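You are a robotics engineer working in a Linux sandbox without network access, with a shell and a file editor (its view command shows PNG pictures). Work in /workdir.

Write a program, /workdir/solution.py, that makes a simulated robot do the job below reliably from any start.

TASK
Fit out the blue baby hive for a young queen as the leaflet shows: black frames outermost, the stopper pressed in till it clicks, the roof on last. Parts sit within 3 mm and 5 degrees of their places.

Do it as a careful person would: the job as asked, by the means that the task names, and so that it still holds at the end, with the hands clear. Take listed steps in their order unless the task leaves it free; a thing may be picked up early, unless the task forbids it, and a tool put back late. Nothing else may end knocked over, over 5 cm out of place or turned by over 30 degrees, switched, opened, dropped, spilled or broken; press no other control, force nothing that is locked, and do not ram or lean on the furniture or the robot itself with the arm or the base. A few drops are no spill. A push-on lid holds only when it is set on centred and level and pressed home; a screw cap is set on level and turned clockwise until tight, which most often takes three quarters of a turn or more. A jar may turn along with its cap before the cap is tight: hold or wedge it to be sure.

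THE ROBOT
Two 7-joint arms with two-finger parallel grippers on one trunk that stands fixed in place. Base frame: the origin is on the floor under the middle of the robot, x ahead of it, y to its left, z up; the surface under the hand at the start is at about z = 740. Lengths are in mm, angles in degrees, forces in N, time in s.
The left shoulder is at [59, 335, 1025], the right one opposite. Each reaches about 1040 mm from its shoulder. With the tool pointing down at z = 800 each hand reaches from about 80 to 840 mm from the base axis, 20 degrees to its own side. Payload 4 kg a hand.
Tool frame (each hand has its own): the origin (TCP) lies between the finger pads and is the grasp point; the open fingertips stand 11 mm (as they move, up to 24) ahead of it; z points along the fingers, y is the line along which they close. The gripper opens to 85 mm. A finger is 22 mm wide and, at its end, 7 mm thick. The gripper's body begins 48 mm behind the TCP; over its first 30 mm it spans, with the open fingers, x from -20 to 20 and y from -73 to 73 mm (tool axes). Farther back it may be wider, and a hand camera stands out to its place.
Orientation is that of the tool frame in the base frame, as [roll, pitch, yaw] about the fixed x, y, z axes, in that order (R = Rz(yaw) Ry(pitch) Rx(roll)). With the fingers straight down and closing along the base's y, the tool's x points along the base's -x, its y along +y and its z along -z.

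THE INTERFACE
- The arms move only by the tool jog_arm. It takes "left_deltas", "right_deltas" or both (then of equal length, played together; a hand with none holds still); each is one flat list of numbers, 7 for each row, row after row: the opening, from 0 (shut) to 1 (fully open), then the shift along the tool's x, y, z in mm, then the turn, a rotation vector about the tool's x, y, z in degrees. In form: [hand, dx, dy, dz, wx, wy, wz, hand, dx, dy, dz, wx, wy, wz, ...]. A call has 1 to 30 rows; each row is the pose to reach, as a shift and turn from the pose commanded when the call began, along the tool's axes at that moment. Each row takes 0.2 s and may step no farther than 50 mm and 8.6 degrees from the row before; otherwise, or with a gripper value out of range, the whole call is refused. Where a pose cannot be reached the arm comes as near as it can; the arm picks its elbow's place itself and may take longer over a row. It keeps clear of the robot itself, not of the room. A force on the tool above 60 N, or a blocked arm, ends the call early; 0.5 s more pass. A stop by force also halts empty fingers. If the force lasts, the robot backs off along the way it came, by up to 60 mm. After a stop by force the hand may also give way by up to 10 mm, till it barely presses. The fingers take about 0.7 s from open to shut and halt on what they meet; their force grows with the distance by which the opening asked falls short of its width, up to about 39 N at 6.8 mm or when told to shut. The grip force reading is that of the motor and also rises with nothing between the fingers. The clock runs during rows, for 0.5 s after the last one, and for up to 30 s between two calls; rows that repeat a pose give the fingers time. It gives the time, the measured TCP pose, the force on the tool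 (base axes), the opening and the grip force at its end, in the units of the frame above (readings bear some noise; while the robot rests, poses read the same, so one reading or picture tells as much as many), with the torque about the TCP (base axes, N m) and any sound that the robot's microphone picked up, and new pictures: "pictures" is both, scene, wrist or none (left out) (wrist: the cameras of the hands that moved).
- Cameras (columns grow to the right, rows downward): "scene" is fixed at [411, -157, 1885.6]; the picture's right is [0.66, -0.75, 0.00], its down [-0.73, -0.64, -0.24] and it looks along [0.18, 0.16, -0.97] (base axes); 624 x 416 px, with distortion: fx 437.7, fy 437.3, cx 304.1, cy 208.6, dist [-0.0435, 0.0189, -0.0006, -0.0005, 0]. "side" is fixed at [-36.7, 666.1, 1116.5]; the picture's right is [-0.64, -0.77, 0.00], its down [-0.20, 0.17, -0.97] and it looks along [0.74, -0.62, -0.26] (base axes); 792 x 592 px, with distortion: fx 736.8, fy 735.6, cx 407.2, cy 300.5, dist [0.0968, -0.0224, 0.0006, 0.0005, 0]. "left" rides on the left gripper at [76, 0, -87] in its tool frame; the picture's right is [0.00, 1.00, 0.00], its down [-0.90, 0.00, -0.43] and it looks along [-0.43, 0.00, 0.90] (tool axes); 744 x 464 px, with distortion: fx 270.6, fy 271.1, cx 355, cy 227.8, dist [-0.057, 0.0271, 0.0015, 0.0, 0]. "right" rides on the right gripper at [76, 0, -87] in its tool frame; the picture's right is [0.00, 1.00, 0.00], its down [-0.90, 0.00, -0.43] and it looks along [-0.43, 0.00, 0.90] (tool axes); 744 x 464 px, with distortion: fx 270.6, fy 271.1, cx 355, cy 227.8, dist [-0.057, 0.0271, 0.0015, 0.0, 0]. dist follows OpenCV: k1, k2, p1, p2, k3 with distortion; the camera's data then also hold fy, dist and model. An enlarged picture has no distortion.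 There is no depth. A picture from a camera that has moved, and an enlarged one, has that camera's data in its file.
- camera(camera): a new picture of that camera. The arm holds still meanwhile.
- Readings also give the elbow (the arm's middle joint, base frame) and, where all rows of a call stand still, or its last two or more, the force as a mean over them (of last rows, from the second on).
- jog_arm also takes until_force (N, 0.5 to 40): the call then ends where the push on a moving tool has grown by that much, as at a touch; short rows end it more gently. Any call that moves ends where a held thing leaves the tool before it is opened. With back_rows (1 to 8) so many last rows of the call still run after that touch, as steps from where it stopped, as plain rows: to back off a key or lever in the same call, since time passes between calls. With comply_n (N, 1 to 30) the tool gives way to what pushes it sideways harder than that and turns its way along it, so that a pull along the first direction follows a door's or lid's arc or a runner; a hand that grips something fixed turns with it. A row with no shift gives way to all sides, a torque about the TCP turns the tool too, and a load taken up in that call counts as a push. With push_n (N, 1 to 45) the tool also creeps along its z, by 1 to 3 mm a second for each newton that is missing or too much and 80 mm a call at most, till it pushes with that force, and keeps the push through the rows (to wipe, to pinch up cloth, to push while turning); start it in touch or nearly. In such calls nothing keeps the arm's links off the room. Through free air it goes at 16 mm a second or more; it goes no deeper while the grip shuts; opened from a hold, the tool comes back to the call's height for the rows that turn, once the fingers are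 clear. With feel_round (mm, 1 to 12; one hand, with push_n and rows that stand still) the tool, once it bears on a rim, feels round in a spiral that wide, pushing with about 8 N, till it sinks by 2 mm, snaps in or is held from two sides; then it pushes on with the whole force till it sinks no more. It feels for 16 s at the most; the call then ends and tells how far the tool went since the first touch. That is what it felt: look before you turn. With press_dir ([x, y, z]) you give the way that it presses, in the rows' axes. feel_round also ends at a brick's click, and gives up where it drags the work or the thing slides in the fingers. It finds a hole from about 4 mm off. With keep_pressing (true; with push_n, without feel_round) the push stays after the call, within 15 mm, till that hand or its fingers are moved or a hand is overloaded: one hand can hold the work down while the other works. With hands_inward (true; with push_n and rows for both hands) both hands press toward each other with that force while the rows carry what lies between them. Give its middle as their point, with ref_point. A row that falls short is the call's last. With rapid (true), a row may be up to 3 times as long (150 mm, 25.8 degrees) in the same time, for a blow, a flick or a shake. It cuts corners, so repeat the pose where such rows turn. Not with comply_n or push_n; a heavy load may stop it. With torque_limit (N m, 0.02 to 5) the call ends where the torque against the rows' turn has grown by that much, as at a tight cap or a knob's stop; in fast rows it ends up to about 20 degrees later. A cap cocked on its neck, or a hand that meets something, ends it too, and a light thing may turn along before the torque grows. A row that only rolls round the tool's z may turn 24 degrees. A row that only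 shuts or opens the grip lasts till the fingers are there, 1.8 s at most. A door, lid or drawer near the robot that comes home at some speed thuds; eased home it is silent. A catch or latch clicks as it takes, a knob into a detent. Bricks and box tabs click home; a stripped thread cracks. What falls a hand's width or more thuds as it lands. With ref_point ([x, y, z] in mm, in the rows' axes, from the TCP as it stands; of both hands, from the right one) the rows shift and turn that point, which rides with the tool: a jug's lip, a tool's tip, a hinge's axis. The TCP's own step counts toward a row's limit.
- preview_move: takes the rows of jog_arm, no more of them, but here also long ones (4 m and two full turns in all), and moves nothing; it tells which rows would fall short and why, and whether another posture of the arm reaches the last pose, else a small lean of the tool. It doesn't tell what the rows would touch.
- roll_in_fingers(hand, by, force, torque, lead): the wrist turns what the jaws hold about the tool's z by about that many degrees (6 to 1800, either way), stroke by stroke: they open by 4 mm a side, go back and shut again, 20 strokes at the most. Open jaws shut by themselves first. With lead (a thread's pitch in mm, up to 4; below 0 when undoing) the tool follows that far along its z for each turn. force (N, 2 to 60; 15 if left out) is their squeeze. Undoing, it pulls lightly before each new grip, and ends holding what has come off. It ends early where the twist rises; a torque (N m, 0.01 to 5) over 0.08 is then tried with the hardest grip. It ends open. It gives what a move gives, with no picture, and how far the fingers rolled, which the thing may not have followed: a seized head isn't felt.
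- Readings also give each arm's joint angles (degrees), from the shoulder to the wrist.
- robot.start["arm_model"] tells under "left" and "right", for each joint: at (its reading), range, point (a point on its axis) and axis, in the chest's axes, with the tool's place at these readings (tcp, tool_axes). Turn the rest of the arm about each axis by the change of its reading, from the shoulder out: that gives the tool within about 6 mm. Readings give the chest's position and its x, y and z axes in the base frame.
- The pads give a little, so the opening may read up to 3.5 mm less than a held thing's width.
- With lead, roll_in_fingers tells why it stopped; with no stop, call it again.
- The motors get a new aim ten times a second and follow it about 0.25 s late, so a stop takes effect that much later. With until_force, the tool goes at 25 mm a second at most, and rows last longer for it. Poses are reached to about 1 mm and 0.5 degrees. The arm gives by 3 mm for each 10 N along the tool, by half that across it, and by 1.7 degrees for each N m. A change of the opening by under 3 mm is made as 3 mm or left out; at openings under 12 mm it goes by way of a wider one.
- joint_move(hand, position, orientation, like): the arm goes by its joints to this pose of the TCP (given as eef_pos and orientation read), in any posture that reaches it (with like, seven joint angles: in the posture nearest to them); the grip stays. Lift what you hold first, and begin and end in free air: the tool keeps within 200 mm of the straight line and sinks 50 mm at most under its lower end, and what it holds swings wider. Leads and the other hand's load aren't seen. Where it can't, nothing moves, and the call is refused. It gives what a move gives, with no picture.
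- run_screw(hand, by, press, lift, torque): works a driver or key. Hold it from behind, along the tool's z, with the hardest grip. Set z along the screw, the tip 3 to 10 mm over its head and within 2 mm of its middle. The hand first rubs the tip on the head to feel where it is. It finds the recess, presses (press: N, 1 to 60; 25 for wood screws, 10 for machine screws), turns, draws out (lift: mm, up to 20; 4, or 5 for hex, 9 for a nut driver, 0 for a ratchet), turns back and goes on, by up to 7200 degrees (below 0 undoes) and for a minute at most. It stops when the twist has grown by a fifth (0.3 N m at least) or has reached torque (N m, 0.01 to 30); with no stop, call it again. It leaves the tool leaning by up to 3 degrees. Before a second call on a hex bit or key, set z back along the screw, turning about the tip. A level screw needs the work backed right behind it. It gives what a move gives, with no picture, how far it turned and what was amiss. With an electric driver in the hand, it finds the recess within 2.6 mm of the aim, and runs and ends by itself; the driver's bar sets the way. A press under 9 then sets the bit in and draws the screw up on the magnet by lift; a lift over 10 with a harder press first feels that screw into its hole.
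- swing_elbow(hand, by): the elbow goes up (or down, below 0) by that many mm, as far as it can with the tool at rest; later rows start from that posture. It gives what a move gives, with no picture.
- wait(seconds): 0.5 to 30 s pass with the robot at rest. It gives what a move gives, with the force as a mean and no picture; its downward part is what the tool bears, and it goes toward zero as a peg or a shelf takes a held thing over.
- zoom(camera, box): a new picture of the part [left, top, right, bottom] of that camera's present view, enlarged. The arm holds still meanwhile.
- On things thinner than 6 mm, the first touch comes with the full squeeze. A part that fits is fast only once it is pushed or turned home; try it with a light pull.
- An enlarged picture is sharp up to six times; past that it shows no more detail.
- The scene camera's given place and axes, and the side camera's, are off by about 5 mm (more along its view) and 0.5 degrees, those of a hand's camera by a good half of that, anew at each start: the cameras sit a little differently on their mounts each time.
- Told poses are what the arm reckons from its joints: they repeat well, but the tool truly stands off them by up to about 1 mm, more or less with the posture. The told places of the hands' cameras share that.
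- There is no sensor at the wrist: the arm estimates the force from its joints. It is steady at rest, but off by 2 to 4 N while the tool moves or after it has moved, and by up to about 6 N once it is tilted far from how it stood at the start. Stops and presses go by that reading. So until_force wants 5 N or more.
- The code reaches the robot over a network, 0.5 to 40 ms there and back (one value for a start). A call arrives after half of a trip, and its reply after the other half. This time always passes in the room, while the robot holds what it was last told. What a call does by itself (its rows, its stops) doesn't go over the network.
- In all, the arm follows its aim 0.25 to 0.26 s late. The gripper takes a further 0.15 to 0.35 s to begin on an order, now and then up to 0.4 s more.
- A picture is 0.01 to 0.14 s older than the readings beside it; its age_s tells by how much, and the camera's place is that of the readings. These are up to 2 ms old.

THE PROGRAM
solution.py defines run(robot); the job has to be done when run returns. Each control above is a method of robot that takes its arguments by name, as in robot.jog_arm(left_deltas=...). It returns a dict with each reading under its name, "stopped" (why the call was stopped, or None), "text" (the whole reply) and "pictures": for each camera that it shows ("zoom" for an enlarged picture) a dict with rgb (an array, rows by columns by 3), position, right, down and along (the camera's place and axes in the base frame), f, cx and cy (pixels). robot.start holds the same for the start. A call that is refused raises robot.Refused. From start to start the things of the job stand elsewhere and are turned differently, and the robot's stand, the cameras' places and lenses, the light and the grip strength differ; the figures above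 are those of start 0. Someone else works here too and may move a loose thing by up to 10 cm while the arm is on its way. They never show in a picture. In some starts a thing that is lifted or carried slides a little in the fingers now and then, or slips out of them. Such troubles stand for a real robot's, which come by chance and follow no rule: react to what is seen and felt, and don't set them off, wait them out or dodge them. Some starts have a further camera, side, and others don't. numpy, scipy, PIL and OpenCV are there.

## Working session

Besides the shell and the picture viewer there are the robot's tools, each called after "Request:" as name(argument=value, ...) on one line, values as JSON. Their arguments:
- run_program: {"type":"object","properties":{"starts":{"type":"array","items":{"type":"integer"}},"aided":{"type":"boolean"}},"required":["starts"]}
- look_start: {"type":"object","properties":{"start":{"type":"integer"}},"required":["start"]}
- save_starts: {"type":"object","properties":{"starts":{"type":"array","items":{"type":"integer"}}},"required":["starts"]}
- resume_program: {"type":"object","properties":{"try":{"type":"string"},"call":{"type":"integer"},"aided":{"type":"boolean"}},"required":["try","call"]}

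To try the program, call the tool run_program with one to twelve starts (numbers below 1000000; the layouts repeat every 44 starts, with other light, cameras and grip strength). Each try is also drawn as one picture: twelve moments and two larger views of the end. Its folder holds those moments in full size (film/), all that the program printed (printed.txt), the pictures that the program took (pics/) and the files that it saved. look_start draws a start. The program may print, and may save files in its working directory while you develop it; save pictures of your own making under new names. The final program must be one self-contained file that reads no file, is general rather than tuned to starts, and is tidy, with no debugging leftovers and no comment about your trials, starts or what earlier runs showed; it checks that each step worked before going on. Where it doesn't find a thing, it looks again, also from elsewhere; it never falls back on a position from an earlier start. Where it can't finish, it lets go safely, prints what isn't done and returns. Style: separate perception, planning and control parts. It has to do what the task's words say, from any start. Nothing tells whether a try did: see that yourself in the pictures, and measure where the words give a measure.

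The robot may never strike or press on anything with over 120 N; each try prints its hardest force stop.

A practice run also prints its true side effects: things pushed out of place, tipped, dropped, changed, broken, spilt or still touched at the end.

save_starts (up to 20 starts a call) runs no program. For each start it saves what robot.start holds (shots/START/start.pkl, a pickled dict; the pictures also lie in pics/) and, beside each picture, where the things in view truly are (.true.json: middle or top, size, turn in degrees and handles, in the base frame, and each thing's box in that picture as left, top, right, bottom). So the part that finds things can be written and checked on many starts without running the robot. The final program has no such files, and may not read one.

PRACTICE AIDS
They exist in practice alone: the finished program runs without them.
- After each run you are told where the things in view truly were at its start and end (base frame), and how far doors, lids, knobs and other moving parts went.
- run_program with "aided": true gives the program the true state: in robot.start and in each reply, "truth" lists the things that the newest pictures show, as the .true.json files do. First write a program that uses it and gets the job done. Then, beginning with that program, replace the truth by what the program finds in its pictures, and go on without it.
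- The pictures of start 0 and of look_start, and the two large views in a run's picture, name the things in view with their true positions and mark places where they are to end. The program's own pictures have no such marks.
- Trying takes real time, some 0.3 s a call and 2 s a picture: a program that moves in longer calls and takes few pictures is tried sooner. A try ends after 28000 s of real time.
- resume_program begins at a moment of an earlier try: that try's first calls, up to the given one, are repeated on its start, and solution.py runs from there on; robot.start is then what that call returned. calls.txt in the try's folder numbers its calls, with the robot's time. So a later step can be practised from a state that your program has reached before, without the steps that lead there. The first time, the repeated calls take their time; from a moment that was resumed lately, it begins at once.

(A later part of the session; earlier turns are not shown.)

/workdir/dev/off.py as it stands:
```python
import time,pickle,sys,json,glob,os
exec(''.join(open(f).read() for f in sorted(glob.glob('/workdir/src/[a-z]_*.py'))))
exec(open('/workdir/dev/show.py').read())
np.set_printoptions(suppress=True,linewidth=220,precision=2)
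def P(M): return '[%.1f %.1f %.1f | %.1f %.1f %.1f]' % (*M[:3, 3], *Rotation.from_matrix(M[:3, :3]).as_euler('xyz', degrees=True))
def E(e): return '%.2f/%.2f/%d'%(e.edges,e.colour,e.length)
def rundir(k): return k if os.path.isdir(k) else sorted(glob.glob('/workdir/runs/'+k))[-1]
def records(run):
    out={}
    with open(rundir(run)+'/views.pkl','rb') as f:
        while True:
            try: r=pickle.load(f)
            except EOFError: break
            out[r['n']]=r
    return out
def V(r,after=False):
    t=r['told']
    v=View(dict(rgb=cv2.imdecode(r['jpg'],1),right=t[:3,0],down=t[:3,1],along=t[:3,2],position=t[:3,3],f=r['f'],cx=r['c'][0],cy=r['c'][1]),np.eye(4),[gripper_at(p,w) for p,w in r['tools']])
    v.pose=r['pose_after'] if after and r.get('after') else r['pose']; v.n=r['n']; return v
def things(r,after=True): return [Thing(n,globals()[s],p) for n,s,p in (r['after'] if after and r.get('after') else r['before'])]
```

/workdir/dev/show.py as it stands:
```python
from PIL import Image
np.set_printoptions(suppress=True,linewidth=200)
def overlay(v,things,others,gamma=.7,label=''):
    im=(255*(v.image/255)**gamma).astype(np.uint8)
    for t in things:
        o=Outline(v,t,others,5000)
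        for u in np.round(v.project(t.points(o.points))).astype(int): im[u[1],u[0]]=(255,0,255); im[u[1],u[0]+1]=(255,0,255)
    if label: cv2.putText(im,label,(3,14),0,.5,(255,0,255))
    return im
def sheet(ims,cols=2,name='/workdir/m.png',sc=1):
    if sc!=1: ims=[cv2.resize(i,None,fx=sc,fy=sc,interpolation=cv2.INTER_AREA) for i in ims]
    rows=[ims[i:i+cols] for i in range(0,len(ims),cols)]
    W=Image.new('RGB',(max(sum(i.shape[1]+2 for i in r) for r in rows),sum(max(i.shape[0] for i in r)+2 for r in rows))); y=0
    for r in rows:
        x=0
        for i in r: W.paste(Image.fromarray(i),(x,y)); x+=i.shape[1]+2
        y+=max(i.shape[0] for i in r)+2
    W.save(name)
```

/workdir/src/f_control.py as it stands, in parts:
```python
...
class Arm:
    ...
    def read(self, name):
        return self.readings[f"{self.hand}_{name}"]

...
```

Request:
run_program(starts=[0,2,5,6,7,8,9,10,11,13,15,16], aided=true)

```text
start 0: the program ran to its end; ended at 882 s after 557 calls; force stops 0; side effects: none; picture: runs/018_start0/film.png
truly, at the start (base frame, mm): baby hive middle [741.0, -49.0, 797.0], turned -99.0 degrees; queen excluder middle [592.0, 346.0, 796.0], turned -86.0 degrees; feeder middle [586.0, 415.0, 796.0], turned -86.0 degrees; fondant block middle [643.0, 196.0, 784.0], turned -86.0 degrees; entrance slide middle [630.0, 278.0, 774.0], turned -86.0 degrees; fondant block middle [573.0, 191.0, 784.0], turned -86.0 degrees; vent slide middle [560.0, 272.0, 774.0], turned -86.0 degrees; foundation frame middle [749.0, 365.0, 800.0], turned -86.0 degrees; comb frame middle [745.0, 415.0, 800.0], turned -86.0 degrees; comb frame middle [756.0, 265.0, 800.0], turned -86.0 degrees; comb frame middle [760.0, 215.0, 800.0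], turned -86.0 degrees; foundation frame middle [752.0, 315.0, 800.0], turned -86.0 degrees; inner cover middle [591.0, -344.0, 759.0], turned -85.0 degrees; hive roof middle [751.0, -354.0, 777.0], turned -85.0 degrees; feed hole stopper middle [605.0, -494.0, 757.0], turned -85.0 degrees; comb board middle [675.0, 309.0, 787.0], turned -86.0 degrees
truly, at the end (base frame, mm): baby hive middle [703.0, -52.0, 797.0], turned -90.0 degrees; queen excluder middle [714.0, -126.0, 798.0], turned -90.0 degrees; feeder middle [715.0, -152.0, 798.0], turned -90.0 degrees; fondant block middle [695.0, -151.0, 790.0], turned -90.0 degrees; entrance slide middle [637.0, 7.0, 779.0], turned -90.0 degrees; fondant block middle [737.0, -153.0, 790.0], turned -90.0 degrees; vent slide middle [638.0, -112.0, 779.0], turned -90.0 degrees; foundation frame middle [713.0, 43.0, 804.0], turned -90.0 degrees; comb frame middle [715.0, -29.0, 804.0], turned -90.0 degrees; comb frame middle [714.0, -65.0, 804.0], turned -90.0 degrees; comb frame middle [714.0, 7.0, 804.0], turned -90.0 degrees; foundation frame middle [714.0, -101.0, 804.0], turned -90.0 degrees; inner cover middle [715.0, -51.0, 858.0], turned -90.0 degrees; hive roof middle [714.0, -53.0, 872.0], turned -90.0 degrees; feed hole stopper middle [715.0, -145.0, 857.0], turned -86.0 degrees; comb board middle [674.0, 309.0, 787.0], turned -86.0 degrees
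! inspect True fondant block [ 0.41  2.03 -2.43 -1.03 -0.51  0.11]
Done: the hive is fitted out.

start 2: the program ran to its end; ended at 964 s after 596 calls; force stops 0; side effects: none; picture: runs/018_start2/film.png
truly, at the start (base frame, mm): baby hive middle [681.0, -47.0, 797.0], turned -99.0 degrees; queen excluder middle [594.0, 328.0, 796.0], turned -89.0 degrees; feeder middle [594.0, 396.0, 796.0], turned -89.0 degrees; fondant block middle [636.0, 175.0, 784.0], turned -89.0 degrees; entrance slide middle [628.0, 257.0, 774.0], turned -89.0 degrees; fondant block middle [566.0, 174.0, 784.0], turned -89.0 degrees; vent slide middle [558.0, 256.0, 774.0], turned -89.0 degrees; foundation frame middle [752.0, 336.0, 800.0], turned -89.0 degrees; comb frame middle [752.0, 386.0, 800.0], turned -89.0 degrees; comb frame middle [753.0, 236.0, 800.0], turned -89.0 degrees; comb frame middle [754.0, 186.0, 800.0], turned -89.0 degrees; foundation frame middle [753.0, 286.0, 800.0], turned -89.0 degrees; inner cover middle [617.0, -350.0, 759.0], turned -99.0 degrees; hive roof middle [769.0, -400.0, 777.0], turned -99.0 degrees; feed hole stopper middle [592.0, -499.0, 757.0], turned -99.0 degrees; roof board middle [700.0, -389.0, 744.0], turned -99.0 degrees
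truly, at the end (base frame, mm): baby hive middle [681.0, -47.0, 797.0], turned -99.0 degrees; queen excluder middle [680.0, -122.0, 798.0], turned -99.0 degrees; feeder middle [676.0, -146.0, 798.0], turned -99.0 degrees; fondant block middle [654.0, -143.0, 790.0], turned -99.0 degrees; entrance slide middle [626.0, 23.0, 779.0], turned -99.0 degrees; fondant block middle [699.0, -150.0, 790.0], turned -103.0 degrees; vent slide middle [606.0, -95.0, 779.0], turned -99.0 degrees; foundation frame middle [684.0, -97.0, 804.0], turned -99.0 degrees; comb frame middle [690.0, -61.0, 804.0], turned -99.0 degrees; comb frame middle [701.0, 9.0, 804.0], turned -99.0 degrees; comb frame middle [696.0, -26.0, 804.0], turned -99.0 degrees; foundation frame middle [708.0, 45.0, 804.0], turned -99.0 degrees; inner cover middle [692.0, -49.0, 858.0], turned -100.0 degrees; hive roof middle [692.0, -49.0, 872.0], turned -99.0 degrees; feed hole stopper middle [677.0, -142.0, 857.0], turned -100.0 degrees; comb board middle [675.0, 285.0, 787.0], turned -89.0 degrees
! inspect True queen excluder [-0.4  -2.56  0.37 -0.25  0.99  0.06]
! c125 the feeder slipped out of the fingers
! inspect False feeder [-486.32 -157.05  130.76    0.05    0.31    9.74]
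! stock again c134 left
Done: the hive is fitted out.

start 5: the program ran to its end; ended at 841 s after 457 calls; force stops 0; side effects: none; picture: runs/018_start5/film.png
truly, at the start (base frame, mm): baby hive middle [736.0, -44.0, 797.0], turned -81.0 degrees; queen excluder middle [595.0, 329.0, 796.0], turned -85.0 degrees; feeder middle [589.0, 397.0, 796.0], turned -85.0 degrees; fondant block middle [648.0, 179.0, 784.0], turned -85.0 degrees; entrance slide middle [634.0, 260.0, 774.0], turned -85.0 degrees; fondant block middle [578.0, 173.0, 784.0], turned -85.0 degrees; vent slide middle [565.0, 254.0, 774.0], turned -85.0 degrees; foundation frame middle [752.0, 349.0, 800.0], turned -85.0 degrees; comb frame middle [748.0, 399.0, 800.0], turned -85.0 degrees; comb frame middle [761.0, 249.0, 800.0], turned -85.0 degrees; comb frame middle [765.0, 199.0, 800.0], turned -85.0 degrees; foundation frame middle [756.0, 299.0, 800.0], turned -85.0 degrees; inner cover middle [594.0, -334.0, 759.0], turned -92.0 degrees; hive roof middle [751.0, -366.0, 777.0], turned -92.0 degrees; feed hole stopper middle [588.0, -485.0, 757.0], turned -92.0 degrees; comb board middle [678.0, 292.0, 787.0], turned -85.0 degrees
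truly, at the end (base frame, mm): baby hive middle [715.0, -42.0, 797.0], turned -87.0 degrees; queen excluder middle [731.0, -115.0, 798.0], turned -87.0 degrees; feeder middle [731.0, -139.0, 798.0], turned -86.0 degrees; fondant block middle [710.0, -142.0, 790.0], turned -84.0 degrees; entrance slide middle [666.0, 113.0, 753.0], turned 124.0 degrees; fondant block middle [753.0, -137.0, 790.0], turned -84.0 degrees; vent slide middle [564.0, 254.0, 774.0], turned -85.0 degrees; foundation frame middle [728.0, -91.0, 804.0], turned -87.0 degrees; comb frame middle [723.0, 17.0, 804.0], turned -87.0 degrees; comb frame middle [724.0, -19.0, 804.0], turned -87.0 degrees; comb frame middle [726.0, -55.0, 804.0], turned -87.0 degrees; foundation frame middle [721.0, 53.0, 804.0], turned -87.0 degrees; inner cover middle [594.0, -334.0, 759.0], turned -92.0 degrees; hive roof middle [751.0, -366.0, 777.0], turned -92.0 degrees; feed hole stopper middle [588.0, -485.0, 757.0], turned -92.0 degrees; comb board middle [679.0, 292.0, 787.0], turned -85.0 degrees
! stock again c74 left
! stock again c86 left
! inspect True fondant block [-2.59 -0.69  0.87 -0.27 -1.19  1.3 ]
! c398 the entrance slide slipped out of the fingers
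! inspect False entrance slide [-100.76   -6.72  126.98    1.47    0.36    0.88]
! stock again c407 left
! stock again c416 left
! stock again c425 left
! stock again c434 left
! stock again c443 left
Not done: entrance slide, vent slide, inner cover, stopper, roof. Stopped because it found no way there; nothing moved.

start 6: the program ran to its end; ended at 871 s after 550 calls; force stops 0; side effects: none; picture: runs/018_start6/film.png
truly, at the start (base frame, mm): baby hive middle [767.0, -4.0, 797.0], turned -90.0 degrees; queen excluder middle [604.0, 339.0, 796.0], turned -87.0 degrees; feeder middle [601.0, 407.0, 796.0], turned -87.0 degrees; fondant block middle [651.0, 187.0, 784.0], turned -87.0 degrees; entrance slide middle [640.0, 269.0, 774.0], turned -87.0 degrees; fondant block middle [581.0, 184.0, 784.0], turned -87.0 degrees; vent slide middle [571.0, 266.0, 774.0], turned -87.0 degrees; foundation frame middle [761.0, 353.0, 800.0], turned -87.0 degrees; comb frame middle [759.0, 403.0, 800.0], turned -87.0 degrees; comb frame middle [766.0, 253.0, 800.0], turned -87.0 degrees; comb frame middle [769.0, 203.0, 800.0], turned -87.0 degrees; foundation frame middle [764.0, 303.0, 800.0], turned -87.0 degrees; inner cover middle [602.0, -302.0, 759.0], turned -94.0 degrees; hive roof middle [758.0, -338.0, 777.0], turned -94.0 degrees; feed hole stopper middle [592.0, -453.0, 757.0], turned -94.0 degrees; comb board middle [686.0, 299.0, 787.0], turned -87.0 degrees
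truly, at the end (base frame, mm): baby hive middle [729.0, -4.0, 797.0], turned -86.0 degrees; queen excluder middle [745.0, -78.0, 798.0], turned -86.0 degrees; feeder middle [746.0, -103.0, 798.0], turned -86.0 degrees; fondant block middle [723.0, -106.0, 790.0], turned -86.0 degrees; entrance slide middle [659.0, 51.0, 779.0], turned -86.0 degrees; fondant block middle [768.0, -103.0, 790.0], turned -86.0 degrees; vent slide middle [667.0, -68.0, 779.0], turned -86.0 degrees; foundation frame middle [743.0, -52.0, 804.0], turned -86.0 degrees; comb frame middle [741.0, -16.0, 804.0], turned -86.0 degrees; comb frame middle [736.0, 55.0, 804.0], turned -86.0 degrees; comb frame middle [739.0, 20.0, 804.0], turned -86.0 degrees; foundation frame middle [734.0, 91.0, 804.0], turned -86.0 degrees; inner cover middle [740.0, -3.0, 858.0], turned -87.0 degrees; hive roof middle [740.0, -3.0, 872.0], turned -87.0 degrees; feed hole stopper middle [746.0, -97.0, 857.0], turned -96.0 degrees; comb board middle [686.0, 299.0, 787.0], turned -87.0 degrees
! inspect True fondant block [-0.27 -2.2  -0.84 -2.09  1.85  0.56]
Done: the hive is fitted out.

start 7: the program ran to its end; ended at 754 s after 323 calls; force stops 0; side effects: none; picture: runs/018_start7/film.png
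truly, at the start (base frame, mm): baby hive middle [721.0, -19.0, 797.0], turned -66.0 degrees; queen excluder middle [590.0, 351.0, 796.0], turned -91.0 degrees; feeder middle [591.0, 419.0, 796.0], turned -91.0 degrees; fondant block middle [628.0, 197.0, 784.0], turned -91.0 degrees; entrance slide middle [622.0, 279.0, 774.0], turned -91.0 degrees; fondant block middle [558.0, 197.0, 784.0], turned -91.0 degrees; vent slide middle [552.0, 280.0, 774.0], turned -91.0 degrees; foundation frame middle [748.0, 355.0, 800.0], turned -91.0 degrees; comb frame middle [748.0, 405.0, 800.0], turned -91.0 degrees; comb frame middle [746.0, 255.0, 800.0], turned -91.0 degrees; comb frame middle [746.0, 205.0, 800.0], turned -91.0 degrees; foundation frame middle [747.0, 305.0, 800.0], turned -91.0 degrees; inner cover middle [607.0, -333.0, 759.0], turned -93.0 degrees; hive roof middle [763.0, -365.0, 777.0], turned -93.0 degrees; feed hole stopper middle [600.0, -484.0, 757.0], turned -93.0 degrees; roof board middle [693.0, -362.0, 744.0], turned -93.0 degrees
truly, at the end (base frame, mm): baby hive middle [682.0, -15.0, 797.0], turned -81.0 degrees; queen excluder middle [704.0, -87.0, 798.0], turned -81.0 degrees; feeder middle [709.0, -112.0, 798.0], turned -81.0 degrees; fondant block middle [688.0, -115.0, 790.0], turned -81.0 degrees; entrance slide middle [622.0, 279.0, 774.0], turned -91.0 degrees; fondant block middle [731.0, -110.0, 790.0], turned -81.0 degrees; vent slide middle [552.0, 280.0, 774.0], turned -91.0 degrees; foundation frame middle [748.0, 355.0, 800.0], turned -91.0 degrees; comb frame middle [748.0, 405.0, 800.0], turned -91.0 degrees; comb frame middle [746.0, 255.0, 800.0], turned -91.0 degrees; comb frame middle [746.0, 205.0, 800.0],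 turned -91.0 degrees; foundation frame middle [747.0, 305.0, 800.0], turned -91.0 degrees; inner cover middle [607.0, -333.0, 759.0], turned -93.0 degrees; hive roof middle [763.0, -365.0, 777.0], turned -93.0 degrees; feed hole stopper middle [600.0, -484.0, 757.0], turned -93.0 degrees; comb board middle [669.0, 306.0, 787.0], turned -91.0 degrees
! inspect True fondant block [-0.58  2.7  -2.54 -0.19  0.19  0.26]
! stock again c213 left
! c251 the comb board was not found
! skipping fondant block
! stock again c273 left
! stock again c308 left
Not done: black frame, comb frame, black frame, entrance slide, inner cover, stopper, roof. Stopped because it found no way there; nothing moved.

start 8: the program ran to its end; ended at 843 s after 504 calls; force stops 0; side effects: none; picture: runs/018_start8/film.png
truly, at the start (base frame, mm): baby hive middle [718.0, -9.0, 797.0], turned -82.0 degrees; queen excluder middle [607.0, 341.0, 796.0], turned -94.0 degrees; feeder middle [611.0, 409.0, 796.0], turned -94.0 degrees; fondant block middle [637.0, 185.0, 784.0], turned -94.0 degrees; entrance slide middle [636.0, 267.0, 774.0], turned -94.0 degrees; fondant block middle [568.0, 189.0, 784.0], turned -94.0 degrees; vent slide middle [566.0, 272.0, 774.0], turned -94.0 degrees; foundation frame middle [765.0, 337.0, 800.0], turned -94.0 degrees; comb frame middle [768.0, 387.0, 800.0], turned -94.0 degrees; comb frame middle [759.0, 238.0, 800.0], turned -94.0 degrees; comb frame middle [756.0, 188.0, 800.0], turned -94.0 degrees; foundation frame middle [762.0, 287.0, 800.0], turned -94.0 degrees; inner cover middle [592.0, -325.0, 759.0], turned -95.0 degrees; hive roof middle [747.0, -363.0, 777.0], turned -95.0 degrees; feed hole stopper middle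 [579.0, -476.0, 757.0], turned -95.0 degrees; roof board middle [677.0, -357.0, 744.0], turned -95.0 degrees
truly, at the end (base frame, mm): baby hive middle [662.0, -13.0, 797.0], turned -80.0 degrees; queen excluder middle [686.0, -85.0, 798.0], turned -80.0 degrees; feeder middle [690.0, -110.0, 798.0], turned -81.0 degrees; fondant block middle [669.0, -112.0, 790.0], turned -80.0 degrees; entrance slide middle [587.0, 34.0, 779.0], turned -80.0 degrees; fondant block middle [713.0, -107.0, 790.0], turned -82.0 degrees; vent slide middle [607.0, -83.0, 779.0], turned -80.0 degrees; foundation frame middle [681.0, -59.0, 804.0], turned -80.0 degrees; comb frame middle [668.0, 11.0, 804.0], turned -80.0 degrees; comb frame middle [663.0, 46.0, 804.0], turned -80.0 degrees; comb frame middle [675.0, -25.0, 804.0], turned -81.0 degrees; foundation frame middle [657.0, 82.0, 804.0], turned -80.0 degrees; inner cover middle [673.0, -11.0, 858.0], turned -80.0 degrees; hive roof middle [747.0, -363.0, 777.0], turned -95.0 degrees; feed hole stopper middle [579.0, -476.0, 757.0], turned -95.0 degrees; roof board middle [677.0, -357.0, 744.0], turned -95.0 degrees
! hive again c49 left
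! c452 the hive is not where it was
! hive again c453 left
! c469 the hive is not where it was
! hive again c470 left
! c491 the hive is not where it was
! hive again c492 left
Not done: inner cover, stopper, roof. Stopped because it found no way there; nothing moved.

start 9: the program ran to its end; ended at 906 s after 585 calls; force stops 0; side effects: none; picture: runs/018_start9/film.png
truly, at the start (base frame, mm): baby hive middle [734.0, -25.0, 797.0], turned -107.0 degrees; queen excluder middle [609.0, 330.0, 796.0], turned -92.0 degrees; feeder middle [612.0, 398.0, 796.0], turned -92.0 degrees; fondant block middle [643.0, 175.0, 784.0], turned -92.0 degrees; entrance slide middle [639.0, 257.0, 774.0], turned -92.0 degrees; fondant block middle [573.0, 178.0, 784.0], turned -92.0 degrees; vent slide middle [569.0, 260.0, 774.0], turned -92.0 degrees; foundation frame middle [767.0, 330.0, 800.0], turned -92.0 degrees; comb frame middle [769.0, 380.0, 800.0], turned -92.0 degrees; comb frame middle [763.0, 230.0, 800.0], turned -92.0 degrees; comb frame middle [761.0, 180.0, 800.0], turned -92.0 degrees; foundation frame middle [765.0, 280.0, 800.0], turned -92.0 degrees; inner cover middle [587.0, -322.0, 759.0], turned -91.0 degrees; hive roof middle [745.0, -350.0, 777.0], turned -91.0 degrees; feed hole stopper middle [584.0, -473.0, 757.0], turned -91.0 degrees
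truly, at the end (base frame, mm): baby hive middle [703.0, -21.0, 797.0], turned -94.0 degrees; queen excluder middle [708.0, -96.0, 798.0], turned -94.0 degrees; feeder middle [707.0, -121.0, 798.0], turned -94.0 degrees; fondant block middle [685.0, -120.0, 790.0], turned -90.0 degrees; entrance slide middle [641.0, 44.0, 779.0], turned -94.0 degrees; fondant block middle [728.0, -124.0, 790.0], turned -93.0 degrees; vent slide middle [633.0, -76.0, 779.0], turned -94.0 degrees; foundation frame middle [710.0, -71.0, 804.0], turned -94.0 degrees; comb frame middle [719.0, 37.0, 804.0], turned -94.0 degrees; comb frame middle [715.0, 1.0, 804.0], turned -94.0 degrees; comb frame middle [712.0, -34.0, 804.0], turned -94.0 degrees; foundation frame middle [721.0, 73.0, 804.0], turned -94.0 degrees; inner cover middle [713.0, -22.0, 858.0], turned -94.0 degrees; hive roof middle [714.0, -23.0, 872.0], turned -94.0 degrees; feed hole stopper middle [706.0, -116.0, 857.0], turned -93.0 degrees; roof board middle [675.0, -349.0, 744.0], turned -91.0 degrees
! inspect True vent slide [ 1.93 -0.62 -1.34  1.05 -0.98 -0.1 ]
Done: the hive is fitted out.

start 10: the program ran to its end; ended at 1169 s after 660 calls; force stops 0; side effects: none; picture: runs/018_start10/film.png
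truly, at the start (base frame, mm): baby hive middle [715.0, -35.0, 797.0], turned -101.0 degrees; queen excluder middle [591.0, 343.0, 796.0], turned -90.0 degrees; feeder middle [591.0, 411.0, 796.0], turned -90.0 degrees; fondant block middle [632.0, 189.0, 784.0], turned -90.0 degrees; entrance slide middle [624.0, 271.0, 774.0], turned -90.0 degrees; fondant block middle [562.0, 189.0, 784.0], turned -90.0 degrees; vent slide middle [554.0, 271.0, 774.0], turned -90.0 degrees; foundation frame middle [749.0, 350.0, 800.0], turned -90.0 degrees; comb frame middle [749.0, 400.0, 800.0], turned -90.0 degrees; comb frame middle [749.0, 250.0, 800.0], turned -90.0 degrees; comb frame middle [750.0, 200.0, 800.0], turned -90.0 degrees; foundation frame middle [749.0, 300.0, 800.0], turned -90.0 degrees; inner cover middle [597.0, -312.0, 759.0], turned -90.0 degrees; hive roof middle [755.0, -337.0, 777.0], turned -90.0 degrees; feed hole stopper middle [597.0, -463.0, 757.0], turned -90.0 degrees; roof board middle [685.0, -337.0, 744.0], turned -90.0 degrees
truly, at the end (base frame, mm): baby hive middle [684.0, -19.0, 797.0], turned -100.0 degrees; queen excluder middle [682.0, -94.0, 798.0], turned -100.0 degrees; feeder middle [678.0, -116.0, 798.0], turned -99.0 degrees; fondant block middle [656.0, -113.0, 790.0], turned -97.0 degrees; entrance slide middle [630.0, 51.0, 779.0], turned -100.0 degrees; fondant block middle [698.0, -119.0, 790.0], turned -99.0 degrees; vent slide middle [609.0, -66.0, 779.0], turned -100.0 degrees; foundation frame middle [712.0, 72.0, 804.0], turned -101.0 degrees; comb frame middle [802.0, 124.0, 781.0], turned 63.0 degrees; comb frame middle [706.0, 37.0, 804.0], turned -100.0 degrees; comb frame middle [699.0, 1.0, 804.0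], turned -100.0 degrees; foundation frame middle [686.0, -69.0, 804.0], turned -100.0 degrees; inner cover middle [695.0, -21.0, 858.0], turned -101.0 degrees; hive roof middle [695.0, -20.0, 872.0], turned -100.0 degrees; feed hole stopper middle [678.0, -114.0, 857.0], turned -89.0 degrees; comb board middle [671.0, 299.0, 787.0], turned -90.0 degrees
! c311 the comb frame slipped out of the fingers
! inspect False comb frame [-210.56  -10.61  118.12   -0.3     0.17    5.22]
! stock again c320 left
! stock again c342 left
! stock again c359 left
! stock again c376 left
! stock again c393 left
! stock again c410 left
! c423 the comb frame could not be picked up
! skipping comb frame
Done: the hive is fitted out.

start 11: the program ran to its end; ended at 398 s after 170 calls; force stops 0; side effects: none; picture: runs/018_start11/film.png
truly, at the start (base frame, mm): baby hive middle [757.0, -35.0, 797.0], turned -91.0 degrees; queen excluder middle [595.0, 333.0, 796.0], turned -87.0 degrees; feeder middle [592.0, 401.0, 796.0], turned -87.0 degrees; fondant block middle [642.0, 181.0, 784.0], turned -87.0 degrees; entrance slide middle [632.0, 263.0, 774.0], turned -87.0 degrees; fondant block middle [573.0, 178.0, 784.0], turned -87.0 degrees; vent slide middle [562.0, 260.0, 774.0], turned -87.0 degrees; foundation frame middle [753.0, 347.0, 800.0], turned -87.0 degrees; comb frame middle [750.0, 397.0, 800.0], turned -87.0 degrees; comb frame middle [757.0, 247.0, 800.0], turned -87.0 degrees; comb frame middle [760.0, 197.0, 800.0], turned -87.0 degrees; foundation frame middle [755.0, 297.0, 800.0], turned -87.0 degrees; inner cover middle [599.0, -340.0, 759.0], turned -86.0 degrees; hive roof middle [758.0, -355.0, 777.0], turned -86.0 degrees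; feed hole stopper middle [608.0, -491.0, 757.0], turned -86.0 degrees
truly, at the end (base frame, mm): baby hive middle [733.0, -31.0, 797.0], turned -84.0 degrees; queen excluder middle [745.0, -72.0, 799.0], turned -115.0 degrees; feeder middle [592.0, 401.0, 796.0], turned -87.0 degrees; fondant block middle [642.0, 181.0, 784.0], turned -87.0 degrees; entrance slide middle [632.0, 263.0, 774.0], turned -87.0 degrees; fondant block middle [573.0, 178.0, 784.0], turned -87.0 degrees; vent slide middle [562.0, 260.0, 774.0], turned -87.0 degrees; foundation frame middle [753.0, 347.0, 800.0], turned -87.0 degrees; comb frame middle [750.0, 397.0, 800.0], turned -87.0 degrees; comb frame middle [757.0, 247.0, 800.0], turned -87.0 degrees; comb frame middle [760.0, 197.0, 800.0], turned -87.0 degrees; foundation frame middle [755.0, 297.0, 800.0], turned -87.0 degrees; inner cover middle [599.0, -340.0, 759.0], turned -86.0 degrees; hive roof middle [758.0, -355.0, 777.0], turned -86.0 degrees; feed hole stopper middle [608.0, -491.0, 757.0], turned -86.0 degrees; roof board middle [688.0, -359.0, 744.0], turned -86.0 degrees
Traceback (most recent call last):
  File "solution.py", line 1624, in fit_part
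    self.pick(step)
    ~~~~~~~~~^^^^^^
  File "solution.py", line 1507, in pick
    part.face(yaw_of(step.target()))
                     ~~~~~~~~~~~^^
  File "solution.py", line 991, in target
    return self.base.pose @ shift(*offset) @ self.place
           ~~~~~~~~~~~~~~~^~~~~~~~~~~~~~~~
ValueError: matmul: Input operand 0 does not have enough dimensions (has 0, gufunc core with signature (n?,k),(k,m?)->(n?,m?) requires 1)
! c67 the hive is not where it was
! hive again c68 right
! c110 the queen excluder slipped out of the fingers
! inspect False queen excluder [-80.13 -21.01 129.02  -0.22   0.45  -0.78]
! stock again c119 left
! c157 the feeder was not found
! skipping queen excluder

start 13: the program ran to its end; ended at 883 s after 585 calls; force stops 0; side effects: none; picture: runs/018_start13/film.png
truly, at the start (base frame, mm): baby hive middle [670.0, -22.0, 797.0], turned -61.0 degrees; queen excluder middle [599.0, 336.0, 796.0], turned -90.0 degrees; feeder middle [599.0, 404.0, 796.0], turned -90.0 degrees; fondant block middle [638.0, 182.0, 784.0], turned -90.0 degrees; entrance slide middle [632.0, 264.0, 774.0], turned -90.0 degrees; fondant block middle [568.0, 182.0, 784.0], turned -90.0 degrees; vent slide middle [562.0, 264.0, 774.0], turned -90.0 degrees; foundation frame middle [757.0, 342.0, 800.0], turned -90.0 degrees; comb frame middle [757.0, 392.0, 800.0], turned -90.0 degrees; comb frame middle [757.0, 242.0, 800.0], turned -90.0 degrees; comb frame middle [756.0, 192.0, 800.0], turned -90.0 degrees; foundation frame middle [757.0, 292.0, 800.0], turned -90.0 degrees; inner cover middle [596.0, -323.0, 759.0], turned -87.0 degrees; hive roof middle [755.0, -339.0, 777.0], turned -87.0 degrees; feed hole stopper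 middle [605.0, -474.0, 757.0], turned -87.0 degrees
truly, at the end (base frame, mm): baby hive middle [647.0, -23.0, 797.0], turned -64.0 degrees; queen excluder middle [690.0, -84.0, 798.0], turned -64.0 degrees; feeder middle [702.0, -108.0, 798.0], turned -64.0 degrees; fondant block middle [683.0, -118.0, 790.0], turned -63.0 degrees; entrance slide middle [562.0, 2.0, 779.0], turned -64.0 degrees; fondant block middle [722.0, -98.0, 790.0], turned -66.0 degrees; vent slide middle [615.0, -106.0, 779.0], turned -64.0 degrees; foundation frame middle [679.0, -61.0, 804.0], turned -64.0 degrees; comb frame middle [648.0, 3.0, 804.0], turned -64.0 degrees; comb frame middle [631.0, 34.0, 804.0], turned -64.0 degrees; comb frame middle [663.0, -29.0, 804.0], turned -64.0 degrees; foundation frame middle [616.0, 68.0, 804.0], turned -64.0 degrees; inner cover middle [658.0, -18.0, 858.0], turned -64.0 degrees; hive roof middle [658.0, -18.0, 872.0], turned -64.0 degrees; feed hole stopper middle [699.0, -103.0, 857.0], turned -88.0 degrees; comb board middle [679.0, 292.0, 787.0], turned -90.0 degrees
! inspect True fondant block [-0.27  1.91 -2.12 -1.47  0.1  -2.43]
Done: the hive is fitted out.

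start 15: the program ran to its end; ended at 890 s after 576 calls; force stops 0; side effects: none; picture: runs/018_start15/film.png
truly, at the start (base frame, mm): baby hive middle [751.0, -30.0, 797.0], turned -75.0 degrees; queen excluder middle [587.0, 333.0, 796.0], turned -91.0 degrees; feeder middle [588.0, 401.0, 796.0], turned -91.0 degrees; fondant block middle [623.0, 179.0, 784.0], turned -91.0 degrees; entrance slide middle [618.0, 261.0, 774.0], turned -91.0 degrees; fondant block middle [553.0, 180.0, 784.0], turned -91.0 degrees; vent slide middle [548.0, 262.0, 774.0], turned -91.0 degrees; foundation frame middle [745.0, 336.0, 800.0], turned -91.0 degrees; comb frame middle [746.0, 386.0, 800.0], turned -91.0 degrees; comb frame middle [743.0, 236.0, 800.0], turned -91.0 degrees; comb frame middle [742.0, 186.0, 800.0], turned -91.0 degrees; foundation frame middle [744.0, 286.0, 800.0], turned -91.0 degrees; inner cover middle [610.0, -330.0, 759.0], turned -100.0 degrees; hive roof middle [762.0, -381.0, 777.0], turned -100.0 degrees; feed hole stopper middle [585.0, -479.0, 757.0], turned -100.0 degrees; comb board middle [666.0, 288.0, 787.0], turned -91.0 degrees
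truly, at the end (base frame, mm): baby hive middle [664.0, -29.0, 797.0], turned -78.0 degrees; queen excluder middle [690.0, -99.0, 798.0], turned -78.0 degrees; feeder middle [695.0, -123.0, 798.0], turned -78.0 degrees; fondant block middle [674.0, -129.0, 790.0], turned -78.0 degrees; entrance slide middle [587.0, 16.0, 779.0], turned -78.0 degrees; fondant block middle [715.0, -119.0, 790.0], turned -76.0 degrees; vent slide middle [611.0, -100.0, 779.0], turned -78.0 degrees; foundation frame middle [655.0, 66.0, 804.0], turned -78.0 degrees; comb frame middle [670.0, -5.0, 804.0], turned -78.0 degrees; comb frame middle [663.0, 31.0, 804.0], turned -79.0 degrees; comb frame middle [677.0, -39.0, 804.0], turned -78.0 degrees; foundation frame middle [684.0, -74.0, 804.0], turned -78.0 degrees; inner cover middle [675.0, -27.0, 858.0], turned -78.0 degrees; hive roof middle [675.0, -26.0, 872.0], turned -78.0 degrees; feed hole stopper middle [694.0, -119.0, 857.0], turned -98.0 degrees; comb board middle [666.0, 288.0, 787.0], turned -91.0 degrees
! inspect True fondant block [-1.02 -1.52 -1.56 -0.99  0.55  1.98]
Done: the hive is fitted out.

start 16: the program ran to its end; ended at 896 s after 573 calls; force stops 0; side effects: none; picture: runs/018_start16/film.png
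truly, at the start (base frame, mm): baby hive middle [764.0, -22.0, 797.0], turned -89.0 degrees; queen excluder middle [586.0, 334.0, 796.0], turned -89.0 degrees; feeder middle [585.0, 403.0, 796.0], turned -89.0 degrees; fondant block middle [628.0, 181.0, 784.0], turned -89.0 degrees; entrance slide middle [620.0, 263.0, 774.0], turned -89.0 degrees; fondant block middle [558.0, 180.0, 784.0], turned -89.0 degrees; vent slide middle [550.0, 262.0, 774.0], turned -89.0 degrees; foundation frame middle [744.0, 343.0, 800.0], turned -89.0 degrees; comb frame middle [743.0, 393.0, 800.0], turned -89.0 degrees; comb frame middle [745.0, 243.0, 800.0], turned -89.0 degrees; comb frame middle [746.0, 193.0, 800.0], turned -89.0 degrees; foundation frame middle [744.0, 293.0, 800.0], turned -89.0 degrees; inner cover middle [584.0, -339.0, 759.0], turned -85.0 degrees; hive roof middle [743.0, -351.0, 777.0], turned -85.0 degrees; feed hole stopper middle [596.0, -489.0, 757.0], turned -85.0 degrees; comb board middle [666.0, 292.0, 787.0], turned -89.0 degrees
truly, at the end (base frame, mm): baby hive middle [685.0, -16.0, 797.0], turned -95.0 degrees; queen excluder middle [689.0, -90.0, 798.0], turned -95.0 degrees; feeder middle [686.0, -116.0, 798.0], turned -95.0 degrees; fondant block middle [665.0, -113.0, 790.0], turned -96.0 degrees; entrance slide middle [624.0, 50.0, 779.0], turned -95.0 degrees; fondant block middle [707.0, -116.0, 790.0], turned -95.0 degrees; vent slide middle [614.0, -69.0, 779.0], turned -95.0 degrees; foundation frame middle [704.0, 78.0, 804.0], turned -95.0 degrees; comb frame middle [694.0, -29.0, 804.0], turned -95.0 degrees; comb frame middle [702.0, 43.0, 804.0], turned -95.0 degrees; comb frame middle [698.0, 6.0, 804.0], turned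 -95.0 degrees; foundation frame middle [692.0, -65.0, 804.0], turned -95.0 degrees; inner cover middle [696.0, -17.0, 858.0], turned -95.0 degrees; hive roof middle [696.0, -17.0, 872.0], turned -95.0 degrees; feed hole stopper middle [688.0, -111.0, 857.0], turned -86.0 degrees; comb board middle [666.0, 292.0, 787.0], turned -89.0 degrees
! hive again c49 left
! inspect True queen excluder [ 0.18 -2.77  0.63 -0.57  0.21  0.02]
! inspect True fondant block [-1.43 -1.78 -1.95 -1.5  -0.01 -0.35]
! inspect True fondant block [-1.9  -0.83 -1.46 -1.82  1.35 -0.55]
Done: the hive is fitted out.
```

```bash
cd /workdir; for s in 2 5 10 11; do echo "== $s"; grep -B6 -A2 'slipped out' runs/018_start$s/log.txt | sed 's/ q \[[^]]*\]//' | cut -c1-330; grep -A7 'slipped out' runs/018_start$s/log.txt | tail -1 | cut -c1-60;  grep -A14 'stock again' runs/018_start$s/log.txt | grep 'search' | head -2; done
```

```text
== 2
c120 v36 confirm feeder True [594.7 396.7 746.7 | 0.4 0.2 -89.1] 0.84/0.78/802
   .c121 jog_a l t234 [593.3, 411.4, 895.9] w 19.9 0.2 F [-0.2, 1.9, 2.1]   
   .c122 jog_a l t236 [593.6, 411.7, 854.3] w 19.9 0.0 F [-1.0, 2.9, 3.7] {'until_force': 6.0}  
   .c123 jog_a l t238 [593.7, 411.7, 854.3] w 6.0 31.1 F [-0.8, 3.1, 3.4]   
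   .c124 jog_a l t240 [593.6, 411.6, 879.3] w 6.0 30.5 F [-0.8, 1.8, 1.0]   
   .c125 jog_a l t242 [599.8, 373.6, 988.0] w 0.0 26.0 F [0.4, 3.5, 2.5]  stopped in row 13 (left hand): the held thing left the tool; the commanded pose is now the measured one {'heard': 'thud', 'stopped in row 13 (left hand)': 'the held thing left the tool; the commanded pose is now the measured one'}
! c125 the feeder slipped out of the fingers
the feeder slipped out of the fingers
   .c126 jog_a l t244 [599.3, 373.2, 1028.6] w 0.0 26.3 F [0.3, 3.1, 2.8]   
   .c127 jog_a l t246 [599.4, 373.3, 1027.8] w 85.2 0.1 F [-0.2, 2.9, 2.8]   
c134 v39 track hive True ['0.89/0.97/3892'] [692.4 -48.1 739
c141 v41 search comb board [675.2 286.4 740.6 | -0.1 0.2 -89.3] 0.64/0.76/10564
c141 v41 search black frame [753.7 286.9 757.3 | -0.3 -0.1 -89.4] 0.77/0.94/1101
== 5
c393 v120 confirm entrance slide True [646.7 262.1 747.6 | 3.8 0.7 -84.9] 0.91/0.95/207
   .c394 jog_a l t675 [613.0, 258.4, 895.6] w 25.8 0.2 F [1.1, -3.1, -1.4]   
   .c395 jog_a l t679 [613.2, 257.9, 807.7] w 25.8 0.0 F [1.4, -2.4, 0.5] {'until_force': 6.0}  
   .c396 jog_a l t681 [613.1, 257.9, 807.5] w 11.9 41.7 F [1.5, -1.5, 0.6]   
   .c397 jog_a l t682 [612.9, 257.5, 832.2] w 11.9 41.7 F [0.0, -2.9, -1.3]   
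   .c398 jog_a l t686 [614.8, 112.3, 940.7] w 0.0 32.7 F [-0.2, -2.8, 1.4]  stopped in row 15 (left hand): the held thing left the tool; the commanded pose is now the measured one {'heard': 'thud', 'stopped in row 15 (left hand)': 'the held thing left the tool; the commanded pose is now the measured one'}
! c398 the entrance slide slipped out of the fingers
the entrance slide slipped out of the fingers
   .c399 jog_a l t688 [614.7, 112.3, 980.9] w 0.0 32.6 F [1.2, -2.0, -1.5]   
   .c400 jog_a l t690 [614.7, 112.3, 980.9] w 85.3 0.0 F [1.2, -2.0, -1.6]   
c407 v123 track hive True ['0.85/0.95/3336'] [725.8 -41.2 74
c80 v23 search comb board [678.3 293.1 741.0 | -0.1 0.1 -85.0] 0.68/0.77/9876
c80 v23 search black frame [756.0 300.1 758.6 | -0.4 0.1 -85.0] 0.71/0.88/1077
== 10
c306 v90 confirm comb frame True [747.4 399.0 758.3 | -0.2 0.4 -89.5] 0.99/1.00/246
   .c307 jog_a l t507 [740.0, 398.6, 898.0] w 32.0 0.1 F [0.2, -1.4, -3.2]   
   .c308 jog_a l t510 [740.6, 398.4, 857.6] w 32.0 0.1 F [0.4, -2.0, -2.4] {'until_force': 6.0}  
   .c309 jog_a l t511 [740.6, 398.4, 857.6] w 18.2 35.4 F [0.5, -2.1, -2.1]   
   .c310 jog_a l t513 [740.9, 398.5, 883.0] w 18.2 36.0 F [0.0, -0.7, -3.1]   
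   .c311 jog_a l t517 [712.0, 175.1, 979.8] w 0.0 28.0 F [0.9, -1.0, -3.2]  stopped in row 20 (left hand): the held thing left the tool; the commanded pose is now the measured one {'stopped in row 20 (left hand)': 'the held thing left the tool; the commanded pose is now the measured one'}
! c311 the comb frame slipped out of the fingers
the comb frame slipped out of the fingers
   .c312 jog_a l t519 [712.0, 174.8, 1019.6] w 0.0 27.8 F [0.5, -1.1, -4.0]   
   .c313 jog_a l t521 [711.9, 174.8, 1019.4] w 85.1 0.0 F [0.5, -1.1, -4.0]   
c320 v93 track hive True ['0.89/0.98/2572'] [694.1 -21.5 740
c326 v95 search comb board [669.9 298.9 741.2 | -0.1 -0.0 -89.6] 0.74/0.95/10320
c326 v95 search black frame [747.3 299.7 758.4 | -0.1 0.1 -89.5] 0.75/0.93/1542
== 11
c105 v28 confirm queen excluder True [595.6 334.2 748.3 | -0.0 1.4 -87.3] 0.99/0.73/216
   .c106 jog_a l t224 [588.2, 331.4, 896.6] w 18.1 0.1 F [0.4, -0.1, -1.1]   
   .c107 jog_a l t227 [588.6, 331.0, 854.0] w 18.1 0.1 F [0.4, 0.6, -0.7] {'until_force': 6.0}  
   .c108 jog_a l t228 [589.4, 331.6, 854.3] w 4.0 34.2 F [0.6, 0.4, 0.7]   
   .c109 jog_a l t230 [589.5, 331.5, 879.1] w 4.0 33.8 F [0.4, 0.8, -1.0]   
   .c110 jog_a l t236 [716.3, -27.3, 985.1] w 0.0 29.0 F [1.1, 1.3, -0.2]  stopped in row 26 (left hand): the held thing left the tool; the commanded pose is now the measured one {'stopped in row 26 (left hand)': 'the held thing left the tool; the commanded pose is now the measured one'}
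! c110 the queen excluder slipped out of the fingers
the queen excluder slipped out of the fingers
   .c111 jog_a l t237 [716.5, -26.7, 1025.6] w 0.0 28.5 F [1.7, 0.3, -1.8]   
   .c112 jog_a l t240 [716.6, -26.7, 1025.1] w 84.8 0.1 F [0.9, -0.3, -1.6]   
c119 v31 track hive True ['0.86/0.91/2968'] [743.7 -30.3 740
c125 v33 search comb board False False
c125 v33 search black frame False False
```

```bash
cd /workdir; cat > dev/multi.py <<'EOF'
"""multi.py cols run:n ..."""
exec(open('/workdir/dev/off.py').read())
ims=[]; C={}
for a in sys.argv[2:]:
    run,n=a.split(':'); R=C.setdefault(run,None) or records(run); C[run]=R; n=int(n)
    v=V(R[n],True); th=things(R[n]); ims.append(overlay(v,[] if os.environ.get('RAW') else th,th,gamma=float(os.environ.get('G',.8)),label='%s v%d c%d %s'%(run,n,R[n]['call'],R[n]['hand'])))
sheet(ims,int(sys.argv[1]),sc=float(os.environ.get('SC',1)))
EOF
RAW=1 SC=0.85 python3 dev/multi.py 2 018_start2:41 018_start5:125 018_start10:95 018_start10:93 018_start11:31 018_start11:29
```

```text
(no output)
```

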